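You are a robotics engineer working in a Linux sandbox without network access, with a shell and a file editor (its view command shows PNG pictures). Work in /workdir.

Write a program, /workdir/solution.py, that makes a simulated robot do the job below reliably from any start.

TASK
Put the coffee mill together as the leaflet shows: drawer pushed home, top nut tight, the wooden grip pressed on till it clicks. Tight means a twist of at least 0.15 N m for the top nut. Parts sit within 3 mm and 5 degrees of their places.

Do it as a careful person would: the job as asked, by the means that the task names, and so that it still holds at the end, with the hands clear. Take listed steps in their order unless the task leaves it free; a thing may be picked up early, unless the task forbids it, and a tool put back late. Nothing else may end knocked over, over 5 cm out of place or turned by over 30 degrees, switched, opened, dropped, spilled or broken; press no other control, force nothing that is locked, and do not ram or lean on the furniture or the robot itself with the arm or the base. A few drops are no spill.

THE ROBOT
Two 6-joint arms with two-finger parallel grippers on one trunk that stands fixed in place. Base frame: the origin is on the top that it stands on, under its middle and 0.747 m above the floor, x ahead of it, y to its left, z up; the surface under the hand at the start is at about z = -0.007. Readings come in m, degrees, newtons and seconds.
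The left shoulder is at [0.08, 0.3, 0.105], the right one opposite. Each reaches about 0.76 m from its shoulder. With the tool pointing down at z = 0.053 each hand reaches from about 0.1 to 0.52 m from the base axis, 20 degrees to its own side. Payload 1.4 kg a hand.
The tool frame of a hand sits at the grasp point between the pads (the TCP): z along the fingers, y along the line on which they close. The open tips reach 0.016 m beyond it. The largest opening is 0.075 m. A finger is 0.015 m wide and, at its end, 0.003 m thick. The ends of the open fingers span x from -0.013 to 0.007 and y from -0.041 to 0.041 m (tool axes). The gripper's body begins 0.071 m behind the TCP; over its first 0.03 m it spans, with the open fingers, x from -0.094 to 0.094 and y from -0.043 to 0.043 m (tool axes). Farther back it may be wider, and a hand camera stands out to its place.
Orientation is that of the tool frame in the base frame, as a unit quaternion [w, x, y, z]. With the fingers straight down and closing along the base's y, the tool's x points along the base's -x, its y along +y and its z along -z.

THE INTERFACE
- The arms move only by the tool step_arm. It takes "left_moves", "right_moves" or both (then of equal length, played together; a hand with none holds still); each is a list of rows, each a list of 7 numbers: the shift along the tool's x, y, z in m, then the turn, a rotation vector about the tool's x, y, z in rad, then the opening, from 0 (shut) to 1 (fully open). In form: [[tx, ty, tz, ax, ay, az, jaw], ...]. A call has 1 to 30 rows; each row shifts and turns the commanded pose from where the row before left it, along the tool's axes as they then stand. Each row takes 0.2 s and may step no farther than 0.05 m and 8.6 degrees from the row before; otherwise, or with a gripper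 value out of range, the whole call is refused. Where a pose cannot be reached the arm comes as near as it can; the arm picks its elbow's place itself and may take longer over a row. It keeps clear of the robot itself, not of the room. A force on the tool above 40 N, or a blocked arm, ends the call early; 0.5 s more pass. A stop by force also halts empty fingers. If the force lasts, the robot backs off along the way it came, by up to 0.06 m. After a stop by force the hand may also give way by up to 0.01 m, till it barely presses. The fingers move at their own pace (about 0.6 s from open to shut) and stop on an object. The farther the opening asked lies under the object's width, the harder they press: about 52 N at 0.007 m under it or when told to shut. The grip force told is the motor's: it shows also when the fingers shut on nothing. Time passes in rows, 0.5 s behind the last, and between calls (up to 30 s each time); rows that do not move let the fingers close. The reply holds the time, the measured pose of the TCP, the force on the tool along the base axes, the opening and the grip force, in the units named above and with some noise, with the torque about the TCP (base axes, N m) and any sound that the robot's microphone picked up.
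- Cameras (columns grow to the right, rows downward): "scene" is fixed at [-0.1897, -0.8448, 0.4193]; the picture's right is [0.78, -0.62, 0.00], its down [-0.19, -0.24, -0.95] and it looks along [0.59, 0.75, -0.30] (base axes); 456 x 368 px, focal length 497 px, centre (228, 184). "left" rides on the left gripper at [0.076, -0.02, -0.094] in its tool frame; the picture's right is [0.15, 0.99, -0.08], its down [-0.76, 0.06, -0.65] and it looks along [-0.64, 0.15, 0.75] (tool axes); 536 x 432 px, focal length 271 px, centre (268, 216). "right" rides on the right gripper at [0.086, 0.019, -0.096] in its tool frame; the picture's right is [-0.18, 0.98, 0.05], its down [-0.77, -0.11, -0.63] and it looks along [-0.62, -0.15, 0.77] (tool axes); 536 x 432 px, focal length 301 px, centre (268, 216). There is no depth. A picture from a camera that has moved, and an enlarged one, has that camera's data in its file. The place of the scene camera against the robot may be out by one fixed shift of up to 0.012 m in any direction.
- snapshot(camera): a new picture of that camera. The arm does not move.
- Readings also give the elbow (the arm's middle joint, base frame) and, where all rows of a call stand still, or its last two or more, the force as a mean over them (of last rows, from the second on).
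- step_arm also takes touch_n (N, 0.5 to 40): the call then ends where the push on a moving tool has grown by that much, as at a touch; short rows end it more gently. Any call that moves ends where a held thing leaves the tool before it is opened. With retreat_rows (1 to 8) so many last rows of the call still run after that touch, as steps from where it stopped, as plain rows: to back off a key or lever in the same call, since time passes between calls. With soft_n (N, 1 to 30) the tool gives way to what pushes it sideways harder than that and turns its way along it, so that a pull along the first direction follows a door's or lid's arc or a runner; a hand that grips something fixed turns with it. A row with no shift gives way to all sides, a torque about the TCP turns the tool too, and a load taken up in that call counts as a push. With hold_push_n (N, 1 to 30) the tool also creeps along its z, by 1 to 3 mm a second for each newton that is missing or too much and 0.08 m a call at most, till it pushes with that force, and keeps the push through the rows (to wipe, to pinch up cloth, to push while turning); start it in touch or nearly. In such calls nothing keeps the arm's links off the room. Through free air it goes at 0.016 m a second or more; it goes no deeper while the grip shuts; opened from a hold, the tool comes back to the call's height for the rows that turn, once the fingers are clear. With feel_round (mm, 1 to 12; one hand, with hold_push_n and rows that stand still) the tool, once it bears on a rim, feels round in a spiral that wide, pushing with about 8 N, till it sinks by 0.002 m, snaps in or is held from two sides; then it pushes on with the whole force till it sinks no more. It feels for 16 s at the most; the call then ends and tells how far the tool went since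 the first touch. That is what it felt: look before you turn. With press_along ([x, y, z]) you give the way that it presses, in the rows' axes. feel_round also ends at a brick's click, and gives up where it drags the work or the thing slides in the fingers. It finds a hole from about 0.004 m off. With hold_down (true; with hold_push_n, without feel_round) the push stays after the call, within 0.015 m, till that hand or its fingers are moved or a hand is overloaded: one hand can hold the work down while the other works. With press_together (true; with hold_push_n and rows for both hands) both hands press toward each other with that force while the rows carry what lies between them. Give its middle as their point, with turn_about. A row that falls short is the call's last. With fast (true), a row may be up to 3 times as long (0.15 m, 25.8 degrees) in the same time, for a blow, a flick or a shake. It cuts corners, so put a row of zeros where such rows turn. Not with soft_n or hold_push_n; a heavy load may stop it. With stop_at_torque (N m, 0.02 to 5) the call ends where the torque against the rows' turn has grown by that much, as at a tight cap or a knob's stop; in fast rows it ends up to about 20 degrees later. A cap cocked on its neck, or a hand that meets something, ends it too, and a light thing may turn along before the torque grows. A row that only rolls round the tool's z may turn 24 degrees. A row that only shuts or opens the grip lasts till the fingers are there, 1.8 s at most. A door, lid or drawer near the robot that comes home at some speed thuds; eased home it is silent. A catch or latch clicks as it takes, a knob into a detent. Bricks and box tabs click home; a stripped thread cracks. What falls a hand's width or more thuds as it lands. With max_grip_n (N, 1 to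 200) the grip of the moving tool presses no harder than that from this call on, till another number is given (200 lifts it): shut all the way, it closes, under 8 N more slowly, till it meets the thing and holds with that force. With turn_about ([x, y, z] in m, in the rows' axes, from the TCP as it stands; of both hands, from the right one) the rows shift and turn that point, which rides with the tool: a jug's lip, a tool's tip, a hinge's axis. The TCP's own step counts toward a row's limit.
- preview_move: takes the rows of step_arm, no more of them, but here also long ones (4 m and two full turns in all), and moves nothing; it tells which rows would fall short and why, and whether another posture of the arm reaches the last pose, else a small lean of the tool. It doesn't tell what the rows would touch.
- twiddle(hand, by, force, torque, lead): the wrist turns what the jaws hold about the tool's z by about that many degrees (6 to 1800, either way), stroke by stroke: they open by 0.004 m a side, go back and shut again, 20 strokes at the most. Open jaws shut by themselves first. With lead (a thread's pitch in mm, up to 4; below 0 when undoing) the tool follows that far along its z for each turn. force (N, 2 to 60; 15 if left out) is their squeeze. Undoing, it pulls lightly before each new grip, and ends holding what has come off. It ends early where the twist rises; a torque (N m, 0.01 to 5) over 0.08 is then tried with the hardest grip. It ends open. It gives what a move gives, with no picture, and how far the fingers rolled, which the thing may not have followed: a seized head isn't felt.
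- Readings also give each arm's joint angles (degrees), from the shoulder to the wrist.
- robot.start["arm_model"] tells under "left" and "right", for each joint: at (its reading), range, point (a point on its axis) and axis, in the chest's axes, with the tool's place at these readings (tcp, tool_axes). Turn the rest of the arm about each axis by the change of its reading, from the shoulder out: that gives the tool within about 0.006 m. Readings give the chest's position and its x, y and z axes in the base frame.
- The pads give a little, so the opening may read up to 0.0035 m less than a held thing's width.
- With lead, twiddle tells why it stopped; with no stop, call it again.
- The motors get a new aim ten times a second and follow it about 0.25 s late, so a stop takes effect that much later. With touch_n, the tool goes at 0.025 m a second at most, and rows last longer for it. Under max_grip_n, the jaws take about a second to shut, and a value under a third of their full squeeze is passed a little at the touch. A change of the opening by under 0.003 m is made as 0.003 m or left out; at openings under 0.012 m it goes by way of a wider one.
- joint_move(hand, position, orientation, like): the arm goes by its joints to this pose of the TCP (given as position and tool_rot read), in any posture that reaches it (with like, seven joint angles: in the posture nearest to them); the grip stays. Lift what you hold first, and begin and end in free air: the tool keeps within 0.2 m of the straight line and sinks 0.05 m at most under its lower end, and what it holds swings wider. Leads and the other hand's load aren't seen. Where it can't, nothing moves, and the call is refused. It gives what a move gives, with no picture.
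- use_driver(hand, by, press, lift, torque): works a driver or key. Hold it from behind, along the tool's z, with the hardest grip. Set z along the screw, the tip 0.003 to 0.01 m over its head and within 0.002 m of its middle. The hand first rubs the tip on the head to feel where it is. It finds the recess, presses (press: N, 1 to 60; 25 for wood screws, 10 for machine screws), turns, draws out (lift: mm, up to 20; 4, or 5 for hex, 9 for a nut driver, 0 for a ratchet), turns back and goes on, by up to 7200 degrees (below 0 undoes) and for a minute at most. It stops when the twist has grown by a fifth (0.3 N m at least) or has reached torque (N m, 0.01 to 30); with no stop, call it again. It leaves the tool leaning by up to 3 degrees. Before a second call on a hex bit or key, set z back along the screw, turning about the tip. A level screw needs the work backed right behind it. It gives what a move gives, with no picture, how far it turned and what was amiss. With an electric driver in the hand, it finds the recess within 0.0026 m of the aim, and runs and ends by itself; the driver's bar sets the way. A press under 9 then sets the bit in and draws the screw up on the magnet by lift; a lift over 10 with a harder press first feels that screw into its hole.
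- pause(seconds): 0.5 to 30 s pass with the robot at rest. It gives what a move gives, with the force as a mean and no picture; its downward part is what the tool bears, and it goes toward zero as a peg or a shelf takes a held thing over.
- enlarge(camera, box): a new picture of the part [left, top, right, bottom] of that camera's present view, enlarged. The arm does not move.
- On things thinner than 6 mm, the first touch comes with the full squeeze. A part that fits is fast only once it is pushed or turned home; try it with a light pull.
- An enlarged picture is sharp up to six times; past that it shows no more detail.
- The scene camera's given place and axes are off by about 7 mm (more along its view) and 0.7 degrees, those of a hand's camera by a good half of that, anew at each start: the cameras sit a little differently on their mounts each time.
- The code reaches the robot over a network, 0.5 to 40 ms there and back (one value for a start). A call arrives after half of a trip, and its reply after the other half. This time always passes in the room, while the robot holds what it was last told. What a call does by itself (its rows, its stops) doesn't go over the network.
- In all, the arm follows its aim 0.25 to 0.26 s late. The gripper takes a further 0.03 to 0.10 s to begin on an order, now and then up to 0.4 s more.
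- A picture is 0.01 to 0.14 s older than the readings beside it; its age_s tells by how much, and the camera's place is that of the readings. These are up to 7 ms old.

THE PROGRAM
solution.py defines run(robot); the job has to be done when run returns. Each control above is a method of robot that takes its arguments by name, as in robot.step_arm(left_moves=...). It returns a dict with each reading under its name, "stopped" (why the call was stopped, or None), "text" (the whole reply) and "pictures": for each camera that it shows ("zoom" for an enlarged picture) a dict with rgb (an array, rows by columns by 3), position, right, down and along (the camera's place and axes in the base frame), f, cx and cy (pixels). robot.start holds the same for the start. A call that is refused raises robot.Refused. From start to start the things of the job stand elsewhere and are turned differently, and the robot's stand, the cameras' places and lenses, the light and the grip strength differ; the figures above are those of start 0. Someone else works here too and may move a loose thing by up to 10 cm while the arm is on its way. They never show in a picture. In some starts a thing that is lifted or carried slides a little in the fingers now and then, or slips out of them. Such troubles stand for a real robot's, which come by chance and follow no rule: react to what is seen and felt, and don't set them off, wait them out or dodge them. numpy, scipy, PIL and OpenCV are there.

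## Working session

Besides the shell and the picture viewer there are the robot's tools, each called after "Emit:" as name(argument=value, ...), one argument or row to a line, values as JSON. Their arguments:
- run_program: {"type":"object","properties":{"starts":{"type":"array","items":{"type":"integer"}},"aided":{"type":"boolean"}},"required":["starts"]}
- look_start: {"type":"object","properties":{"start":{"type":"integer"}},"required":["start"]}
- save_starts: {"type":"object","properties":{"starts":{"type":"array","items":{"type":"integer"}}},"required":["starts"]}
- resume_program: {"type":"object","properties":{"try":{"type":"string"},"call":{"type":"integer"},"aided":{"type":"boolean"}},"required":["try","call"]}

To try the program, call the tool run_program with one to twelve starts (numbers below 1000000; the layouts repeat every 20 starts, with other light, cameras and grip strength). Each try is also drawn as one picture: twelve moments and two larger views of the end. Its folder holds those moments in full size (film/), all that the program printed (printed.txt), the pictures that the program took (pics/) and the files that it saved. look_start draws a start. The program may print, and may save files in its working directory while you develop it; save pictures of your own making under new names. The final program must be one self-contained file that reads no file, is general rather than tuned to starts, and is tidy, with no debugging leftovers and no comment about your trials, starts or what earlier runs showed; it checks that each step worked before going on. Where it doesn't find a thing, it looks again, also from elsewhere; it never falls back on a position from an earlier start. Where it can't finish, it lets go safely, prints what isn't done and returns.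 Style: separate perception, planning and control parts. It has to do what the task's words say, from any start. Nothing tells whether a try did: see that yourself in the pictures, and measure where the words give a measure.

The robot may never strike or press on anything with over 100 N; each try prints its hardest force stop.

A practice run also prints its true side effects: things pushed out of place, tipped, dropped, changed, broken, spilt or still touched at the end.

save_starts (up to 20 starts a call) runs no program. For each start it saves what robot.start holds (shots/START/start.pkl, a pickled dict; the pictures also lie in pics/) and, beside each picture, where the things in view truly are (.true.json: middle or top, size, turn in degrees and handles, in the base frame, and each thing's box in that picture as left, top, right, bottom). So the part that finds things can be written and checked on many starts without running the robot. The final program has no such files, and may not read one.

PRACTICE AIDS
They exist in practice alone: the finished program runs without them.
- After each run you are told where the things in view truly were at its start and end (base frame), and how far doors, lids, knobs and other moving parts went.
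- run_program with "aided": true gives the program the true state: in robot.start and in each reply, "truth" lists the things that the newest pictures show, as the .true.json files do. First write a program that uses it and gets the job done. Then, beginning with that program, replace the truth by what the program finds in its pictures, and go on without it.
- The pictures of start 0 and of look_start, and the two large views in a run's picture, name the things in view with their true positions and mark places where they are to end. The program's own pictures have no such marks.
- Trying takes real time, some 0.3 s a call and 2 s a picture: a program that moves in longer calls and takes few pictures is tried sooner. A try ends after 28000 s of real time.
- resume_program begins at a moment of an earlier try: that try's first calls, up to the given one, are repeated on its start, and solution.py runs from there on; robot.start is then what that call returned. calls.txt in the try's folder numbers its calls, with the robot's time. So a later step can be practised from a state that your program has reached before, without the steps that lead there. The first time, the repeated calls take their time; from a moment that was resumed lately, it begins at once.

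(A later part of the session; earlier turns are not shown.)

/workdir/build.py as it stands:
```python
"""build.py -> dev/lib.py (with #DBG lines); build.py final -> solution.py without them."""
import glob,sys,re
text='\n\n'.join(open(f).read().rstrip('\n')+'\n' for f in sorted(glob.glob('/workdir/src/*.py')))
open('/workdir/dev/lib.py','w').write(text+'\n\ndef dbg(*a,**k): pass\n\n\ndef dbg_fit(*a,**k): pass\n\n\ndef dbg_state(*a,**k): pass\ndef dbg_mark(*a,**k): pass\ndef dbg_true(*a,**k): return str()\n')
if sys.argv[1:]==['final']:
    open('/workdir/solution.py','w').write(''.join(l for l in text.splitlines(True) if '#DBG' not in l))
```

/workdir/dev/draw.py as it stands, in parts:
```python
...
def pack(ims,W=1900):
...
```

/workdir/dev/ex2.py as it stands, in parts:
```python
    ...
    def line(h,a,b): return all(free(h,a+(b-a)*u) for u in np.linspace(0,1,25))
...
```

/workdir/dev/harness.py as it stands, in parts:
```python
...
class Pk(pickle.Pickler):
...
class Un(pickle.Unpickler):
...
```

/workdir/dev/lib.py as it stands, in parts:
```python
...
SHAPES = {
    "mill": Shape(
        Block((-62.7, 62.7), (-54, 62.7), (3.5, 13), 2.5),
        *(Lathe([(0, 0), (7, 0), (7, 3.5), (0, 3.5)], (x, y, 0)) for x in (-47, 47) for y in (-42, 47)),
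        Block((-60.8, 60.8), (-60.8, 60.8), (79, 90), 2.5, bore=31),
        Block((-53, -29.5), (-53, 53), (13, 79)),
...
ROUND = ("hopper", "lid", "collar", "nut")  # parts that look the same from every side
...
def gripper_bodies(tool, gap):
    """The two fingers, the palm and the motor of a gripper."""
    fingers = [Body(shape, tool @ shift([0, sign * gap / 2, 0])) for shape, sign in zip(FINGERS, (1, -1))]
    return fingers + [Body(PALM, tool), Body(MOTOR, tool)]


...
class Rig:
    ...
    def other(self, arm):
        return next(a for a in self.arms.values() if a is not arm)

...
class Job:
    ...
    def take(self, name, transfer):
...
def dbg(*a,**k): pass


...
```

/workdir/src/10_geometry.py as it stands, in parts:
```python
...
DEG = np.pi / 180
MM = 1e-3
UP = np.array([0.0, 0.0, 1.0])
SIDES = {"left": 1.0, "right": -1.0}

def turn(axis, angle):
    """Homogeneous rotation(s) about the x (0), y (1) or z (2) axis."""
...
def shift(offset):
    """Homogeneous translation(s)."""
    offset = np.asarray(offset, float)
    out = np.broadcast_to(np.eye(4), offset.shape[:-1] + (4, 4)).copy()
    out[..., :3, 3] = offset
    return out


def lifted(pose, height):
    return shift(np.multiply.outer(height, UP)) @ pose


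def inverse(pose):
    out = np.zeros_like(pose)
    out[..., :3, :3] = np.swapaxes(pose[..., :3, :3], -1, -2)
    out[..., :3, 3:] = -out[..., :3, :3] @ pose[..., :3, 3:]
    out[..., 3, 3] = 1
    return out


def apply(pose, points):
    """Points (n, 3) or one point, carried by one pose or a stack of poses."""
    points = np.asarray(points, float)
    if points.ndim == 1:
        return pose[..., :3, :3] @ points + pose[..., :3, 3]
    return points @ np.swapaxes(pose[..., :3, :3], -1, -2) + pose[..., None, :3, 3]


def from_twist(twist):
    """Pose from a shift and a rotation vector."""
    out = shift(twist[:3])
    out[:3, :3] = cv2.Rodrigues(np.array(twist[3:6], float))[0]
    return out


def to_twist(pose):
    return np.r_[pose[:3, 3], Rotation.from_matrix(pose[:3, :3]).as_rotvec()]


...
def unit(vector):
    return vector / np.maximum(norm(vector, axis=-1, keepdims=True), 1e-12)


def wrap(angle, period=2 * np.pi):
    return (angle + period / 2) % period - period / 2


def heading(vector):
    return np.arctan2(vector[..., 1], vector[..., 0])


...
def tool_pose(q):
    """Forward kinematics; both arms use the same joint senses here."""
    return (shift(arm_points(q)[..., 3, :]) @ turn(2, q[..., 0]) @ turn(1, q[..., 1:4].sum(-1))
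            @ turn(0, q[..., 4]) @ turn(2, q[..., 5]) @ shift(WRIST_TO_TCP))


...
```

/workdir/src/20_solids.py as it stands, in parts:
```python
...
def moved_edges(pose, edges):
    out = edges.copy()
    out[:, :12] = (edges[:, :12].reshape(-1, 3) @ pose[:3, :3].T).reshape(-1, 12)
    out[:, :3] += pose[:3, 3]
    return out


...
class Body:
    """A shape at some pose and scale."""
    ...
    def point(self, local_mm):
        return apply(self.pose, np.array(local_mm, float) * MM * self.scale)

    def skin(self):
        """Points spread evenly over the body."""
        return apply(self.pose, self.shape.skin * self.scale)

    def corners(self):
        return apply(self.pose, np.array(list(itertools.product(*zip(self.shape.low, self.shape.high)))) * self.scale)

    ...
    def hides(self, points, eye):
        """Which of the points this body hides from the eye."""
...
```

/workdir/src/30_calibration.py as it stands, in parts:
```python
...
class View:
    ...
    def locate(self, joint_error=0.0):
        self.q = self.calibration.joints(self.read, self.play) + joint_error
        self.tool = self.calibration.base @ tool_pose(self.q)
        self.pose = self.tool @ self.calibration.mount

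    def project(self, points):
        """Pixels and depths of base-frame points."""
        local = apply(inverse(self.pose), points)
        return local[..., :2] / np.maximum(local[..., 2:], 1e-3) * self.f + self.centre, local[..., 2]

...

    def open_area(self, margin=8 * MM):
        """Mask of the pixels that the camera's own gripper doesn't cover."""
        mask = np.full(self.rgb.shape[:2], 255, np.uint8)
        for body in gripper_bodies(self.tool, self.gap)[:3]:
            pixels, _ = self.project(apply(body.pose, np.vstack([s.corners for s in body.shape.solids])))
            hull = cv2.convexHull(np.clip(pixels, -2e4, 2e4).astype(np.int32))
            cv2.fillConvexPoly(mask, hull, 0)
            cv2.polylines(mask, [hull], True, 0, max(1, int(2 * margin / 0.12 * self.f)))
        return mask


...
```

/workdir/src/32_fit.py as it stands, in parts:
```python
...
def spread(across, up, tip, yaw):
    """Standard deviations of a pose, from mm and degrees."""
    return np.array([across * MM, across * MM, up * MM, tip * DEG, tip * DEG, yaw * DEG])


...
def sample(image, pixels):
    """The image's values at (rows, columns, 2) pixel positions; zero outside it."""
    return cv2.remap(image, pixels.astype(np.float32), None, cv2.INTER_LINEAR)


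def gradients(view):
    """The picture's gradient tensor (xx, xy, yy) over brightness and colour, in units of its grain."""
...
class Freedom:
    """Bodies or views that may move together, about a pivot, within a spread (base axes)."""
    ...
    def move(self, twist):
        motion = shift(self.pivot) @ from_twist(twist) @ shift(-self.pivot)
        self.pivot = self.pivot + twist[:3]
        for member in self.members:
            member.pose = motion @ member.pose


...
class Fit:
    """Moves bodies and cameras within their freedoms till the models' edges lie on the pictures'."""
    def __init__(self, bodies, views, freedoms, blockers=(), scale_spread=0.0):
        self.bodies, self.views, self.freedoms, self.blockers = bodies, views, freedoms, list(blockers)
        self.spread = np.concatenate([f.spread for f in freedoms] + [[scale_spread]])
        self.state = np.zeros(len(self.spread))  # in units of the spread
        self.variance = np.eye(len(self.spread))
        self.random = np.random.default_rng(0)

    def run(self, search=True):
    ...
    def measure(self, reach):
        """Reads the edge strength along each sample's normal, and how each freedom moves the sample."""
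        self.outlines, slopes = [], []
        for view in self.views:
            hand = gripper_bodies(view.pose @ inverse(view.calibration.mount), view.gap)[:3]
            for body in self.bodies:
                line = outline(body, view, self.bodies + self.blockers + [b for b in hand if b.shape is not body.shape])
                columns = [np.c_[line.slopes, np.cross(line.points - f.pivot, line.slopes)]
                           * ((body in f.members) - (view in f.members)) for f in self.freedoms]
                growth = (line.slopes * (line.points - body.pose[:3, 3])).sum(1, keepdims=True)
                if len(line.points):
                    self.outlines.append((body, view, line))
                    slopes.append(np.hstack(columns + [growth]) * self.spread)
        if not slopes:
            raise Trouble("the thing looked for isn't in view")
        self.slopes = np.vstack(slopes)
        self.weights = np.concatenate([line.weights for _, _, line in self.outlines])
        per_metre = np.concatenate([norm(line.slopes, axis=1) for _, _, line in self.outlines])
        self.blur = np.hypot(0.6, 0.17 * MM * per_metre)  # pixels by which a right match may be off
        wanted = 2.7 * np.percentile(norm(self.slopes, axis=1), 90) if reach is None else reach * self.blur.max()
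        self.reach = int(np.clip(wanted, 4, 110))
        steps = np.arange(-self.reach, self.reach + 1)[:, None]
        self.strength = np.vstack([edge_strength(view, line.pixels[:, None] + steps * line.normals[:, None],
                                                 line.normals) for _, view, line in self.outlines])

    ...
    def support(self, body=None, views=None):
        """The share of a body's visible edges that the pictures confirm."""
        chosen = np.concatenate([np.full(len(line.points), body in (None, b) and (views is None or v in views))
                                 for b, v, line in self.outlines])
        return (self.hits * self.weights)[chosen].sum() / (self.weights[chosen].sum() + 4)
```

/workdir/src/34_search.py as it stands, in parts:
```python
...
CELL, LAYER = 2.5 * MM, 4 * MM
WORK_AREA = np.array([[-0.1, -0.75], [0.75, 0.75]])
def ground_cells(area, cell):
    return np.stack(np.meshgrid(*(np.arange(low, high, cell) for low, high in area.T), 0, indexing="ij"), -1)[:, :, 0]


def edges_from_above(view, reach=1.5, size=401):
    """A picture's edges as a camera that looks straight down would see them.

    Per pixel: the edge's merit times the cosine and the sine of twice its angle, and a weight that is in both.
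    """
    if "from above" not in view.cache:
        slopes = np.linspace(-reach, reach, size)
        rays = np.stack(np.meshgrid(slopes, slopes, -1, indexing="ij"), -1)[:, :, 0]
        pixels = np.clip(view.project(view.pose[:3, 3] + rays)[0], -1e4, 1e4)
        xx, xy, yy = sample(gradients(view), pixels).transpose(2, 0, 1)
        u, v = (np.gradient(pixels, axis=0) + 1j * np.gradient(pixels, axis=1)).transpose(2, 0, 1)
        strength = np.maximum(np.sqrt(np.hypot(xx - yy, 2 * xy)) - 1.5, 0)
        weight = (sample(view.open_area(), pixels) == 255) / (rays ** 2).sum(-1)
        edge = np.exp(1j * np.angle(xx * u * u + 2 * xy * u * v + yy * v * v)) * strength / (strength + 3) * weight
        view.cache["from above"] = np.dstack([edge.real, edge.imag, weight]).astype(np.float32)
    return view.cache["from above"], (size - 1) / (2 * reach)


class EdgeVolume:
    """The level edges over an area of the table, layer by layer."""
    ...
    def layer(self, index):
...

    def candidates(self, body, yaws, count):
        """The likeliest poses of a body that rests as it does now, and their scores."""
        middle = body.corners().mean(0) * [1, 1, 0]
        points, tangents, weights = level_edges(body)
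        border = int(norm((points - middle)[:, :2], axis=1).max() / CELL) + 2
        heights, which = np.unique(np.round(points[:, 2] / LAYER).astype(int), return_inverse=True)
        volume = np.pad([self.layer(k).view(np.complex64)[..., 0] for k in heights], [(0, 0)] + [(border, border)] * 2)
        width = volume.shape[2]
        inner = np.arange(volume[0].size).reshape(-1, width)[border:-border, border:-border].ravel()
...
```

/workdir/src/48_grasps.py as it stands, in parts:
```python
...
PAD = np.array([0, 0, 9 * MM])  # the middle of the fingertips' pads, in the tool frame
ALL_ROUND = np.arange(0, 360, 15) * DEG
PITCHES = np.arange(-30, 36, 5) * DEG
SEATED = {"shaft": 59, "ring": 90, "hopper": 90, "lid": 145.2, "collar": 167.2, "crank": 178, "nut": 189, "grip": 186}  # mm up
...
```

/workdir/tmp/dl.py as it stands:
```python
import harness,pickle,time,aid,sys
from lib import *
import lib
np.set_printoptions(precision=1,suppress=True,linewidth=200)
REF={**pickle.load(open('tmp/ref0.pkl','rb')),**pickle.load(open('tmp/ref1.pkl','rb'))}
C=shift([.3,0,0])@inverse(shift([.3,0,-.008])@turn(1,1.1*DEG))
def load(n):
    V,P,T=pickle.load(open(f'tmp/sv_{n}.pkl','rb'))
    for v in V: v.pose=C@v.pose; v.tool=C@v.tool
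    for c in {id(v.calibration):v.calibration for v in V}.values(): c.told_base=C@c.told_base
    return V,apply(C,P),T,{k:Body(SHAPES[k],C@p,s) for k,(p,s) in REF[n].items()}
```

View /workdir/tmp/m.png

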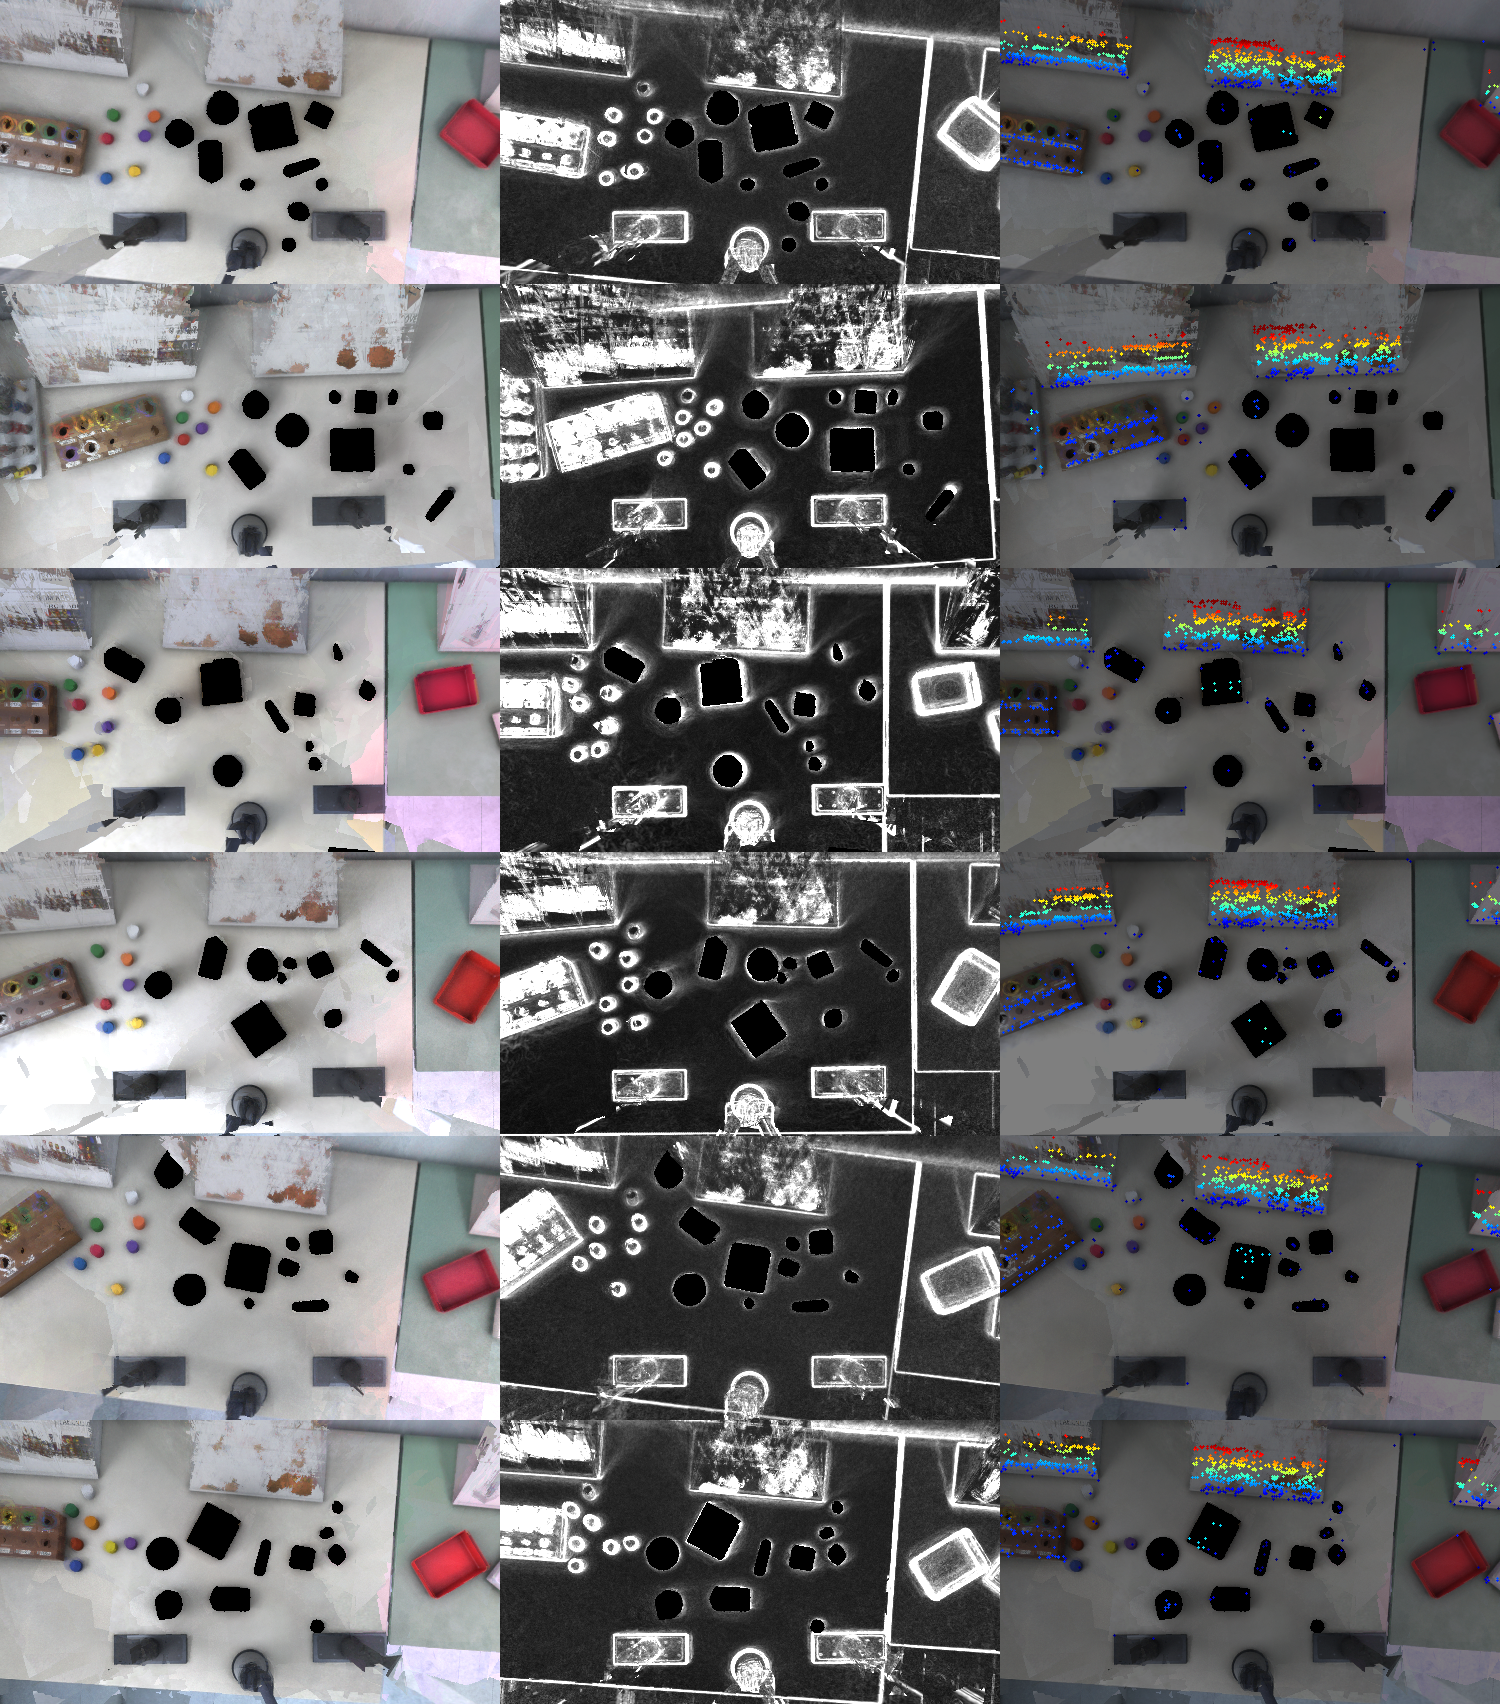

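```bash
cd /workdir
python3 - <<'E'
import re
p='/workdir/src/34_search.py'; s=open(p).read()
a=s.index('    def candidates'); 
s=s[:a]+'''    def candidates(self, body, yaws, count=14):
        """The likeliest poses for a body that rests on the face on which it rests now."""
        middle = body.middle() * [1, 1, 0]
        points, tangents = level_edges(body)
        border = int(norm((points - middle)[:, :2], axis=1).max() / CELL) + 2
        heights, which = np.unique(np.round(points[:, 2] / LAYER).astype(int), return_inverse=True)
        volume = np.pad([self.layer(k).view(np.complex64)[..., 0] for k in heights], [(0, 0)] + [(border, border)] * 2)
        width = volume.shape[2]
        inner = np.arange(volume[0].size).reshape(-1, width)[border:-border, border:-border].ravel()
        best, best_yaw = np.zeros(len(inner)), np.zeros(len(inner))
        for yaw in yaws:
            steps = np.round(apply(turn(2, yaw), points - middle)[:, :2] / CELL).astype(int)
            offsets = which * volume[0].size + steps @ [width, 1]
            factors = np.exp(-2j * (heading(tangents) + yaw + np.pi / 2)).astype(np.complex64)
            live, score = inner, np.zeros(len(inner), np.float32)
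            for summed, (offset, factor) in enumerate(zip(offsets, factors), 1):
                score += (volume.take(live + offset) * factor).real
                if summed in (12, 40):
                    live, score = live[score > 0.07 * summed], score[score > 0.07 * summed]
            at = np.searchsorted(inner, live)
            best_yaw[at[score > best[at]]] = yaw
            best[at] = np.maximum(best[at], score)
        poses, cells, least = [], self.cells.reshape(-1, 3), 0.55 * best.max()
        while len(poses) < count and best.max() > least:
            k = best.argmax()
            poses.append(shift(cells[k]) @ turn(2, best_yaw[k]) @ shift(-middle) @ body.pose)
            best[norm(cells - cells[k], axis=1) < border * CELL] = 0
        return poses


def level_edges(body, count=160):
    """Points and tangents on a body's level edges, drawn by how well they show from above."""
    edges = moved_edges(body.pose, body.shape.edges * np.r_[[body.scale] * 3, [1] * 11])
    edges = edges[np.abs(edges[:, 5]) < 0.35]
    points = edges[:, :3] + (edges[:, 13:] + 0.3 * MM) * unit(edges[:, 6:9] + edges[:, 9:12])
    weights = np.zeros(len(edges))
    for sight in apply(turn(2, np.arange(8) * np.pi / 4 + 0.1), [0.3, 0, 0.7]):
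        first, second = edges[:, 6:9] @ sight > 0, edges[:, 9:12] @ sight > 0
        shows = (first != second) + 0.4 * (first & second & (edges[:, 12] > 0) & (edges[:, 13] == 0))
        weights += shows * ~body.hides(points, body.pose[:3, 3] + sight)
    pick = np.searchsorted(np.cumsum(weights) / weights.sum(), (np.arange(count) + 0.5) / count)
    pick = np.random.default_rng(0).permutation(pick)
    return points[pick], edges[pick, 3:6]


def nearest_views(views, point, count=10):
    showing = [view for view in views if sample(view.open_area(), view.project([[point]])[0])[0, 0] == 255]
    return sorted(showing, key=lambda view: norm(view.pose[:3, 3] - point))[:count]


def tint(body, views):
    """A body's brightness, redness and yellowness against the table around it, as log ratios."""
    middle = body.middle()
    inner = middle + 0.6 * (body.skin() - middle)
    around = middle * [1, 1, 0] + apply(turn(2, ALL_ROUND), [norm(body.corners()[0] - middle) + 15 * MM, 0, 0])
    colours = [[np.median(sample(view.rgb, view.project(points[None])[0])[0], axis=0) + 5.0
                for points in (inner, around)] for view in views]
    red, green, blue = np.median([np.log(own / table) for own, table in colours], axis=0)
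    return np.array([green, red - green, green - blue])
'''
s=s.replace("pixels = np.clip(view.project(view.pose[:3, 3] + rays)[0], -1e4, 1e4)","pixels, _ = view.project(view.pose[:3, 3] + rays)")
open(p,'w').write(s)
p='/workdir/src/30_calibration.py'; s=open(p).read()
s=s.replace("""        return local[..., :2] / np.maximum(local[..., 2:], 1e-3) * self.f + self.centre, local[..., 2]""","""        slopes = local[..., :2] / np.maximum(local[..., 2:], 0.1 * norm(local[..., :2], axis=-1, keepdims=True))
        return slopes * self.f + self.centre, local[..., 2]""")
s=s.replace("""            pixels, _ = self.project(apply(body.pose, np.vstack([s.corners for s in body.shape.solids])))
            hull = cv2.convexHull(np.clip(pixels, -2e4, 2e4).astype(np.int32))
            cv2.fillConvexPoly(mask, hull, 0)
            cv2.polylines(mask, [hull], True, 0, max(1, int(2 * margin / 0.12 * self.f)))
        return mask
""","""            self.blank(mask, apply(body.pose, np.vstack([s.corners for s in body.shape.solids])), self.f / 15)
        return mask

    def blank(self, mask, points, margin):
        \"\"\"Clears a mask within the outline of some points, and so many pixels around it.\"\"\"
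        pixels, depth = self.project(points)
        if depth.max() > 0.02:
            hull = cv2.convexHull(pixels.astype(np.int32))
            cv2.fillConvexPoly(mask, hull, 0)
            cv2.polylines(mask, [hull], True, 0, int(2 * margin))
""").replace("def open_area(self, margin=8 * MM):","def open_area(self):")
open(p,'w').write(s)
p='/workdir/src/20_solids.py'; s=open(p).read()
s=s.replace("""    def skin(self):""","""    def middle(self):
        return apply(self.pose, (self.shape.low + self.shape.high) / 2 * self.scale)

    def skin(self):""")
open(p,'w').write(s)
p='/workdir/src/10_geometry.py'; s=open(p).read()
s=s.replace('SIDES = {','ALL_ROUND = np.arange(0, 360, 15) * DEG\nSIDES = {')
s=s.replace('''def inverse(pose):''','''def about(point, motion):
    """The same motion, but with its turn taken about a point."""
    return shift(point) @ motion @ shift(-point)


def inverse(pose):''')
open(p,'w').write(s)
p='/workdir/src/48_grasps.py'; s=open(p).read()
s=s.replace('ALL_ROUND = np.arange(0, 360, 15) * DEG\n','')
open(p,'w').write(s)
E
cat > src/36_room.py <<'E'
# ---------------------------------------------------------------------------
# Perception: everything but the mill's parts
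# ---------------------------------------------------------------------------

def disc(radius):
    steps = np.arange(-int(radius), int(radius) + 1)
    return np.hypot(*np.meshgrid(steps, steps)) <= radius


def boards(points):
    """Points that fill each flat, upright thing on which many of the given points lie."""
    points = points[points[:, 2] > 0.05]
    labels = connected_components(cdist(points, points) < 0.06, directed=False)[1]
    filled = [np.zeros((0, 3))]
    for label in np.flatnonzero(np.bincount(labels) >= 25):
        group = points[labels == label]
        for tolerance in (30 * MM, 12 * MM, 6 * MM):
            middle = group.mean(0)
            normal = np.linalg.svd(group - middle, full_matrices=False)[2][2]
            off = np.abs((group - middle) @ normal)
            group = group[off <= max(tolerance, np.median(off))]
        if np.median(off) < 3 * MM and abs(normal[2]) < 0.8:
            level = unit(np.cross(normal, UP))
            axes = np.array([level, np.cross(level, normal)])
            flat = (group - middle) @ axes.T
            area = np.array([flat.min(0) - [0.02, 0.08], flat.max(0) + 0.02])
            filled.append(middle + ground_cells(area, 4 * MM)[..., :2].reshape(-1, 2) @ axes)
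    return np.vstack(filled)


class Room:
    """Where the table is bare, and how high things may stand elsewhere."""
    CELL = 5 * MM

    def __init__(self, views, points, parts):
        self.cells = ground_cells(WORK_AREA, self.CELL)
        strengths = []
        for view in views:
            mask, pixels = view.open_area(), view.project(self.cells)[0]
            for body in parts:
                view.blank(mask, body.skin(), 4)
            steep = norm(self.cells - view.pose[:3, 3], axis=-1) < 2.6 * view.pose[2, 3]
            strength = np.sqrt(sample(gradients(view), pixels)[..., ::2].sum(-1))
            strengths.append(np.where(steep & (sample(mask, pixels) == 255), strength, np.inf))
        rank = (0.35 * np.isfinite(strengths).sum(0, keepdims=True)).astype(int)
        self.busy = np.take_along_axis(np.sort(strengths, axis=0), rank, 0)[0] > 4
        self.table = np.zeros_like(self.busy)
        points = points[np.min([body.distance(points) for body in parts], axis=0) > 20 * MM]
        self.points = np.vstack([points[(cdist(points, points) < 0.04).sum(1) > 3], boards(points)])
        self.admit(parts)

    def admit(self, parts):
        """Takes the ground under some parts for bare table, and works out the maps."""
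        for body in parts:
            foot = np.zeros(self.busy.shape, np.uint8)
            cv2.fillConvexPoly(foot, cv2.convexHull(self.index(body.skin())[1::-1].T.round().astype(np.int32)), 1)
            self.table |= foot > 0
            self.busy &= ~ndimage.binary_dilation(foot, disc(2.9))
        labels = ndimage.label(self.busy, np.ones((3, 3)))[0]
        busy = self.busy & (np.bincount(labels.ravel())[labels] > 8)
        labels = ndimage.label(~(busy | ndimage.binary_closing(busy, disc(2.5))) | self.table)[0]
        bare = np.isin(labels, labels[self.table])
        inside = ndimage.distance_transform_edt(~bare) * self.CELL
        self.heights = np.where(bare, 0, np.clip(1.4 * (inside - 15 * MM), 20 * MM, 0.25))
        rows, columns, _ = self.index(self.points).round().astype(int)
        within = (rows >= 0) & (rows < bare.shape[0]) & (columns >= 0) & (columns < bare.shape[1])
        np.maximum.at(self.heights, (rows[within], columns[within]), self.points[within, 2])
        self.space = ndimage.distance_transform_edt(np.pad(self.heights < 8 * MM, 1))[1:-1, 1:-1] * self.CELL
        free = np.arange(0, 0.45, self.CELL) >= self.heights[..., None] - 2 * MM
        self.field = (ndimage.distance_transform_edt(free) * self.CELL).astype(np.float32) - 2 * MM

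    def index(self, points):
        return np.moveaxis((points - self.cells[0, 0]) / self.CELL, -1, 0)

    def distance(self, points):
        return ndimage.map_coordinates(self.field, self.index(points), order=1, mode="nearest")

    def bare(self, spots):
        """How far the table is bare all round each spot."""
        return ndimage.map_coordinates(self.space, self.index(spots)[:2], order=1)
E
cat > src/40_scene.py <<'E'
# ---------------------------------------------------------------------------
# Perception: the scene
# ---------------------------------------------------------------------------

@dataclass
class Looks:
    """How a part shows in the pictures."""
    tint: tuple
    support: float  # the share of its edges that the pictures have to confirm
    period: int  # the turn (degrees) after which its outline is much the same
    twins: int = 1  # how many turns are easily taken for each other


LOOKS = {  # in the order in which they are looked for
    "mill": Looks((-0.6, 0.24, 0.26), 0.4, 90, 4),
    "hopper": Looks((-1.15, 0.43, 0.4), 0.34, 1),
    "lid": Looks((-0.65, 0.44, 0.37), 0.5, 1),
    "drawer": Looks((-1.35, 0.35, 0.26), 0.42, 360, 2),
    "crank": Looks((-1.35, -0.04, -0.12), 0.42, 360, 2),
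    "collar": Looks((-0.35, 0.15, 0.7), 0.45, 1),
    "holder": Looks((-0.3, 0.13, 0.16), 0.55, 90),
    "grip": Looks((-0.4, 0.26, 0.36), 0.55, 360, 2),
    "nut": Looks((-0.25, 0.17, 0.72), 0.45, 1),
    "ring": Looks((-1.05, 0, 0), 0.34, 180),
    "shaft": Looks((-0.7, 0, 0), 0.4, 360)}
TINT_SPREAD = np.array([0.35, 0.08, 0.16])
SHAFT_IN_HOLDER = 6.3 * MM


def settled(body):
    """The body's pose, raised or lowered till it rests on the table."""
    edges = body.shape.edges
    return lifted(body.pose, -(apply(body.pose, edges[:, :3] * body.scale)[:, 2] - edges[:, 13] * body.scale).min())


def doorway_darkness(mill, views):
    """How much darker than the wall beside it the place of the drawer's opening is."""
    inside = mill.point([(x, -53, z) for x in (-20, 0, 20) for z in (36, 43)])
    beside = mill.point([(x, -53, z) for x in (-44, -38, 41) for z in (30, 43)])
    darkness = [0.0]
    for view in nearest_views(views, inside.mean(0), len(views)):
        if unit(view.pose[:3, 3] - inside.mean(0)) @ mill.pose[:3, 1] < -0.4:
            hole, wall = np.median(sample(view.rgb, view.project([inside, beside])[0]).sum(-1), axis=1) + 15
            darkness.append(np.log(wall / hole) - 0.25)
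    return np.median(darkness)


class Scene:
    """Where the parts are, in a frame whose z = 0 is the table."""

    def __init__(self):
        self.parts = {}
        self.room = None
        self.stack = []  # the mill and the parts that are on it

    def search(self, name, volume, tips=None):
        """The best match for a part that lies on the table, tipped by one of some angles, or None."""
        looks, others = LOOKS[name], [body for other, body in self.parts.items() if other != name]
        best, best_score = None, looks.support
        for tip in tips or RESTS[name][:1]:
            model = Body(SHAPES[name], turn(1, tip * DEG), self.parts["mill"].scale if "mill" in self.parts else 1.0)
            model.pose = settled(model)
            step = 3 * MM / norm(model.corners()[0] - model.middle())
            for pose in volume.candidates(model, np.arange(0, (360 if tip % 180 else looks.period) * DEG, step)):
                middle = model.at(pose).middle()
                views = nearest_views(volume.views, middle)
                if len(views) < 2 or any(other.distance(middle[None])[0] < 4 * MM for other in others):
                    continue
                odd = 0.1 * max(norm((tint(model.at(pose), views) - looks.tint) / TINT_SPREAD) - 2.5, 0)
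                for yaw in np.arange(looks.twins if odd < 0.3 else 0) * 2 * np.pi / looks.twins:
                    body = model.at(about(middle, turn(2, yaw)) @ pose)
                    freedom = Freedom([body], spread(3, 2, 0, 5 * (tip % 180 or looks.period > 1) ** 0), middle)
                    fit = Fit([body], views, [freedom], others, 0.015 * ("mill" not in self.parts)).run()
                    score = fit.support() - odd
                    if name == "mill":
                        score += 0.2 * np.clip(doorway_darkness(body, volume.views), -0.25, 0.25)
                    dbg("candidate", name, middle / MM, fit.support(), odd, doorway_darkness(body, volume.views) if name == "mill" else "", level=3)  #DBG
                    if score > best_score:
                        best, best_score = body, score
        dbg("search", name, best_score, None if best is None else best.middle() / MM)  #DBG
        return best

    def level(self, views, calibrations):
        """Fits the table's plane and the parts' common scale, and makes that plane z = 0."""
        bodies = list(self.parts.values())
        height = np.median([(body.pose - settled(body))[2, 3] for body in bodies])
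        table = Body(None, shift([0.3, 0, height]))
        for body in bodies:
            body.pose = lifted(settled(body), height)
        freedoms = [Freedom([table, *bodies], spread(0, 2, 0.4, 0))] + [Freedom([b], spread(1.5, 0, 0, 1.5)) for b in bodies]
        for _ in range(2):
            Fit(bodies, views, freedoms, scale_spread=0.015).run(search=False)
        change = shift([0.3, 0, 0]) @ inverse(table.pose)
        for thing in (*bodies, *views):
            thing.pose = change @ thing.pose
        for calibration in calibrations:
            calibration.told_base = change @ calibration.told_base
        dbg("level", to_twist(table.pose)[2:] / [MM, DEG, DEG, DEG], "scale %.4f" % bodies[0].scale)  #DBG
        return change


RESTS = {name: [0] for name in LOOKS} | {"grip": [77]}
E
python3 - <<'E'
p='/workdir/src/30_calibration.py'; s=open(p).read()
s=s.replace("""        self.tool = self.calibration.base @ tool_pose(self.q)
        self.pose = self.tool @ self.calibration.mount
""","""        self.pose = self.calibration.base @ tool_pose(self.q) @ self.calibration.mount

    def gripper(self):
        \"\"\"The fingers and the palm of the hand that carries the camera.\"\"\"
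        return gripper_bodies(self.pose @ inverse(self.calibration.mount), self.gap)[:3]
""").replace("for body in gripper_bodies(self.tool, self.gap)[:3]:","for body in self.gripper():")
open(p,'w').write(s)
p='/workdir/src/32_fit.py'; s=open(p).read()
s=s.replace("""            hand = gripper_bodies(view.pose @ inverse(view.calibration.mount), view.gap)[:3]
""","").replace("self.bodies + self.blockers + [b for b in hand if b.shape is not body.shape]","self.bodies + self.blockers + view.gripper()")
s=s.replace("self.bodies, self.views, self.freedoms, self.blockers = bodies, views, freedoms, list(blockers)","self.bodies, self.views, self.freedoms = bodies, views, freedoms\n        self.blockers = [blocker for blocker in blockers if blocker not in bodies]")
s=s.replace("shift(self.pivot) @ from_twist(twist) @ shift(-self.pivot)","about(self.pivot, from_twist(twist))")
open(p,'w').write(s)
E
python3 build.py; sed -i 's/; v.tool=C@v.tool//' tmp/dl.py
cat > tmp/d5.py <<'E'
from dl import *
log=[]; lib.dbg=lambda *a,**k: log.append(a)
for n in map(int,sys.argv[1:]):
    V,P,T,R=load(n); t0=time.time(); E=EdgeVolume(V,WORK_AREA); line=[]; S=Scene()
    for k in list(LOOKS)[:-1]:
        log.clear(); b=S.parts[k]=S.search(k,E)
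        d=norm((b.middle()-R[k].middle())[:2]); dy=wrap(heading(b.pose[:3,0])-heading(R[k].pose[:3,0]),{'holder':np.pi/2,'ring':np.pi}.get(k,2*np.pi))/DEG*(k not in ROUND)
        oth=max([a[3]-a[4] for a in log[:-1] if norm(a[2]*MM-b.middle())>.015],default=0)
        line.append('%s%s %02.0f/%02.0f'%(k[:3],' !d%.0f y%.0f'%(d/MM,dy) if d>.003 or abs(dy)>6 else '',log[-1][2]*100,oth*100))
        if k=='mill': line.append(str(np.sort([a[5] for a in log[:4]])))
    P=apply(S.level(V,{id(v.calibration):v.calibration for v in V}.values()),P)
    S.parts['shaft']=Body(SHAPES['shaft'],lifted(S.parts['holder'].pose,SHAFT_IN_HOLDER),S.parts['holder'].scale)
    S.room=Room(V,P,list(S.parts.values())); S.stack=[S.parts['mill']]
    print(n,' '.join(line),'%.0fs'%(time.time()-t0),flush=True)
    harness.Pk(open(f'tmp/sc_{n}.pkl','wb')).dump(S)
E
./par tmp/d5.py; cat > tmp/d6.py <<'E'
from dl import *
ims=[]
for n in range(20):
    S=harness.Un(open(f'tmp/sc_{n}.pkl','rb')).load(); r=S.room
    im=cv2.applyColorMap(np.clip(r.heights*1000,0,255).astype(np.uint8),cv2.COLORMAP_TURBO); im[r.heights<.003]=255; im[r.table]=(0,160,255)
    ims.append(cv2.resize(im[::-1,::-1],None,fx=1.5,fy=1.5,interpolation=0))
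cv2.imwrite('tmp/m.png',np.vstack([np.hstack(ims[k:k+4]) for k in range(0,20,4)]))
E
./py tmp/d6.py
```

```text
0 mil 71/00 [-0.3 -0.2  0.   0.2] hop 56/00 lid 78/00 dra 70/00 cra 69/12 col 69/25 hol 88/64 gri 86/50 nut 86/43 rin 64/30 33s
1 mil 64/00 [-0.3 -0.2  0.   0.3] hop 52/00 lid 73/00 dra 67/07 cra 63/00 col 75/25 hol 80/59 gri 88/54 nut 75/31 rin 45/25 31s
2 mil 71/00 [-0.3 -0.2  0.   0. ] hop 65/00 lid 82/00 dra 66/00 cra 77/22 col 76/27 hol 86/41 gri 94/55 nut 73/62 rin 53/14 28s
3 mil 67/00 [-0.2 -0.2  0.   0.1] hop 56/00 lid 80/00 dra 68/00 cra 69/22 col 73/25 hol 84/60 gri 96/50 nut 73/51 rin 54/31 31s
4 mil !d1 y-90 66/00 [-1.5 -0.1  0.   0. ] hop 66/00 lid 81/00 dra 71/00 cra 74/19 col 81/22 hol 89/59 gri 88/53 nut 76/61 rin 64/32 32s
5 mil 69/00 [-1.2 -0.3 -0.2  0. ] hop 56/00 lid 84/00 dra 69/00 cra 72/00 col 75/30 hol 88/68 gri 90/53 nut 83/40 rin 61/31 28s
6 mil 74/00 [-0.3 -0.3 -0.2  0. ] hop 66/00 lid 86/00 dra 72/00 cra 75/00 col 87/30 hol 87/41 gri 89/44 nut 83/55 rin 60/18 29s
7 mil 72/00 [-0.4 -0.2  0.   0. ] hop 52/00 lid 87/00 dra 76/00 cra 74/00 col 76/30 hol 87/61 gri 86/52 nut 73/24 rin 66/17 31s
8 mil 62/00 [-0.3  0.   0.   0. ] hop 55/00 lid 74/00 dra 67/00 cra !d19 y2 54/00 col 62/22 hol 78/51 gri 73/37 nut 59/25 rin !d3 y-2 59/33 27s
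9 mil 76/00 [-0.3 -0.2  0.   0.3] hop 58/00 lid 85/00 dra !d3 y-0 73/00 cra 70/-1 col 86/24 hol 83/57 gri 97/37 nut 80/63 rin 62/24 28s
10 mil !d2 y-180 65/00 [-0.7 -0.1  0.   0. ] hop 57/00 lid 79/00 dra 73/00 cra 71/21 col 72/25 hol 89/65 gri 91/48 nut 76/29 rin 59/22 31s
11 mil !d1 y-90 63/00 [-1.1 -0.3 -0.2  0. ] hop 58/00 lid 84/00 dra 68/00 cra 60/30 col 76/22 hol 84/64 gri 91/36 nut 67/23 rin 63/25 30s
12 mil 72/00 [-0.4 -0.2  0.   0. ] hop 64/00 lid 86/00 dra 77/00 cra 73/11 col 83/24 hol 89/49 gri 87/37 nut 78/54 rin 68/32 29s
13 mil 77/00 [-0.3 -0.2  0.   0.3] hop 63/00 lid 86/00 dra 79/18 cra 72/00 col 74/31 hol 87/70 gri 94/53 nut 83/31 rin 68/27 31s
14 mil 67/00 [-0.3 -0.1  0.   0.3] hop 66/00 lid 84/00 dra 66/00 cra 68/00 col 71/27 hol 85/73 gri 86/49 nut 73/00 rin 50/28 28s
15 mil 70/00 [-0.3 -0.2  0.   0. ] hop 65/00 lid 81/00 dra 78/00 cra 71/14 col 85/00 hol 85/52 gri 88/51 nut 80/52 rin 62/33 29s
16 mil 72/00 [-0.4 -0.2 -0.1  0. ] hop 63/00 lid 87/-1 dra 71/00 cra 77/21 col 79/28 hol 84/60 gri 97/58 nut 81/64 rin 64/22 31s
17 mil 59/00 [-0.3 -0.2  0.   0.2] hop 45/00 lid 73/00 dra 56/00 cra 65/-1 col 67/22 hol 87/39 gri 81/34 nut 63/58 rin 45/00 28s
18 mil 68/00 [-0.3 -0.3 -0.1  0. ] hop 64/00 lid 85/00 dra 69/00 cra 67/00 col 76/25 hol 86/55 gri 86/44 nut 79/16 rin 58/28 30s
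19 mil 70/00 [-0.3 -0.2  0.   0.1] hop 61/00 lid 84/00 dra 78/00 cra 71/32 col 75/21 hol 84/53 gri 92/44 nut 74/34 rin 63/21 27s
```

View /workdir/tmp/m.png

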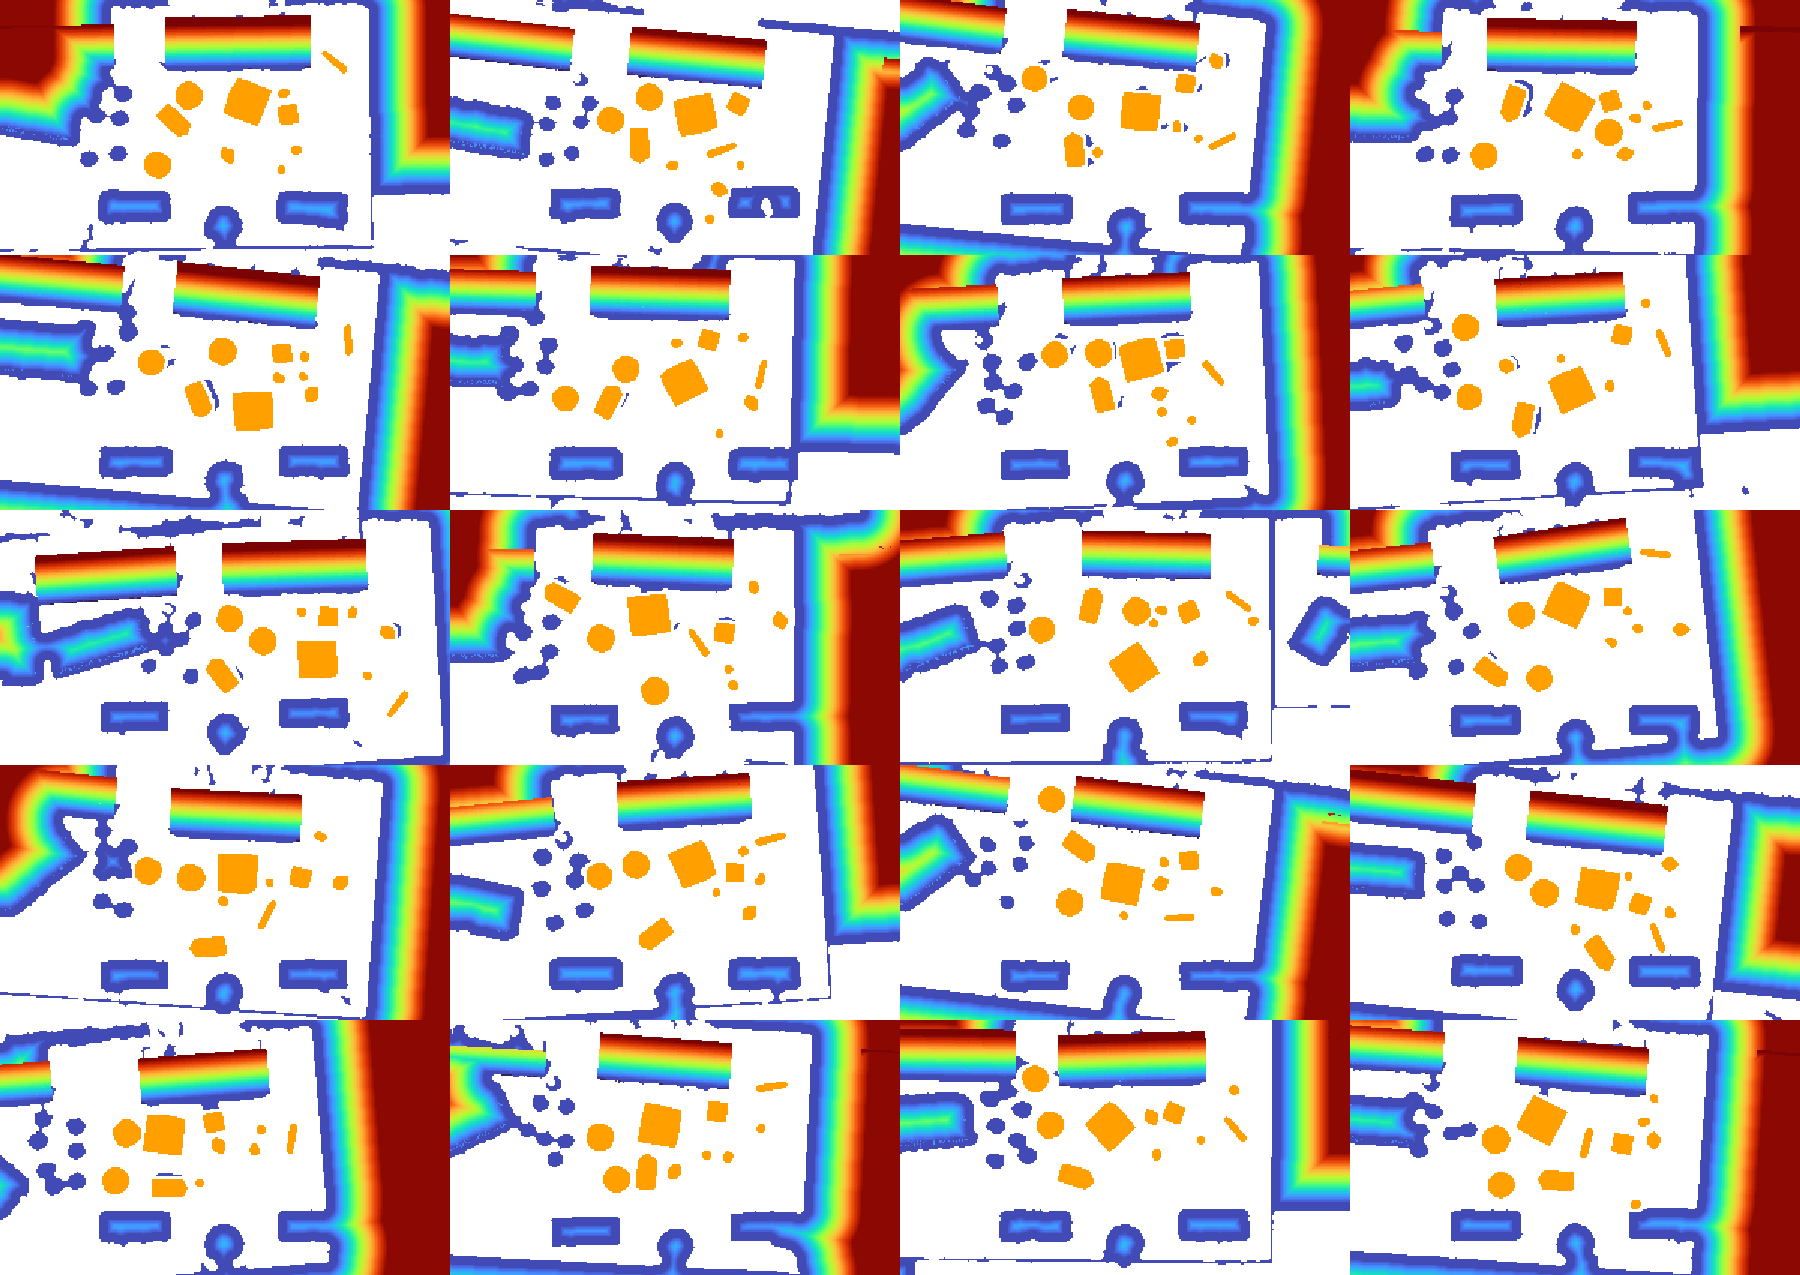

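```bash
cd /workdir && cat > tmp/d7.py <<'E'
from dl import *
import draw
ims=[]
for n in (4,10,11,2,13):
    V,P,T,R=load(n); m=R['mill']; c=m.point((0,-53,35))
    vs=sorted(nearest_views(V,c,50),key=lambda v:unit(v.pose[:3,3]-c)@m.pose[:3,1])[:4]
    for v in vs:
        p=v.project(m.corners())[0]; a=np.maximum(p.min(0),0).astype(int); b=p.max(0).astype(int); im=(255*(v.rgb[a[1]:b[1],a[0]:b[0]]/255)**.6).astype(np.uint8); im=cv2.resize(im,(200,200),interpolation=2)
        cv2.putText(im,'%d %.2f'%(n,unit(v.pose[:3,3]-c)@m.pose[:3,1]),(2,12),0,.45,(255,255,0)); ims.append(im)
cv2.imwrite('tmp/m.png',draw.pack(ims,1600)[...,::-1])
E
./py tmp/d7.py
```

```text
(no output)
```

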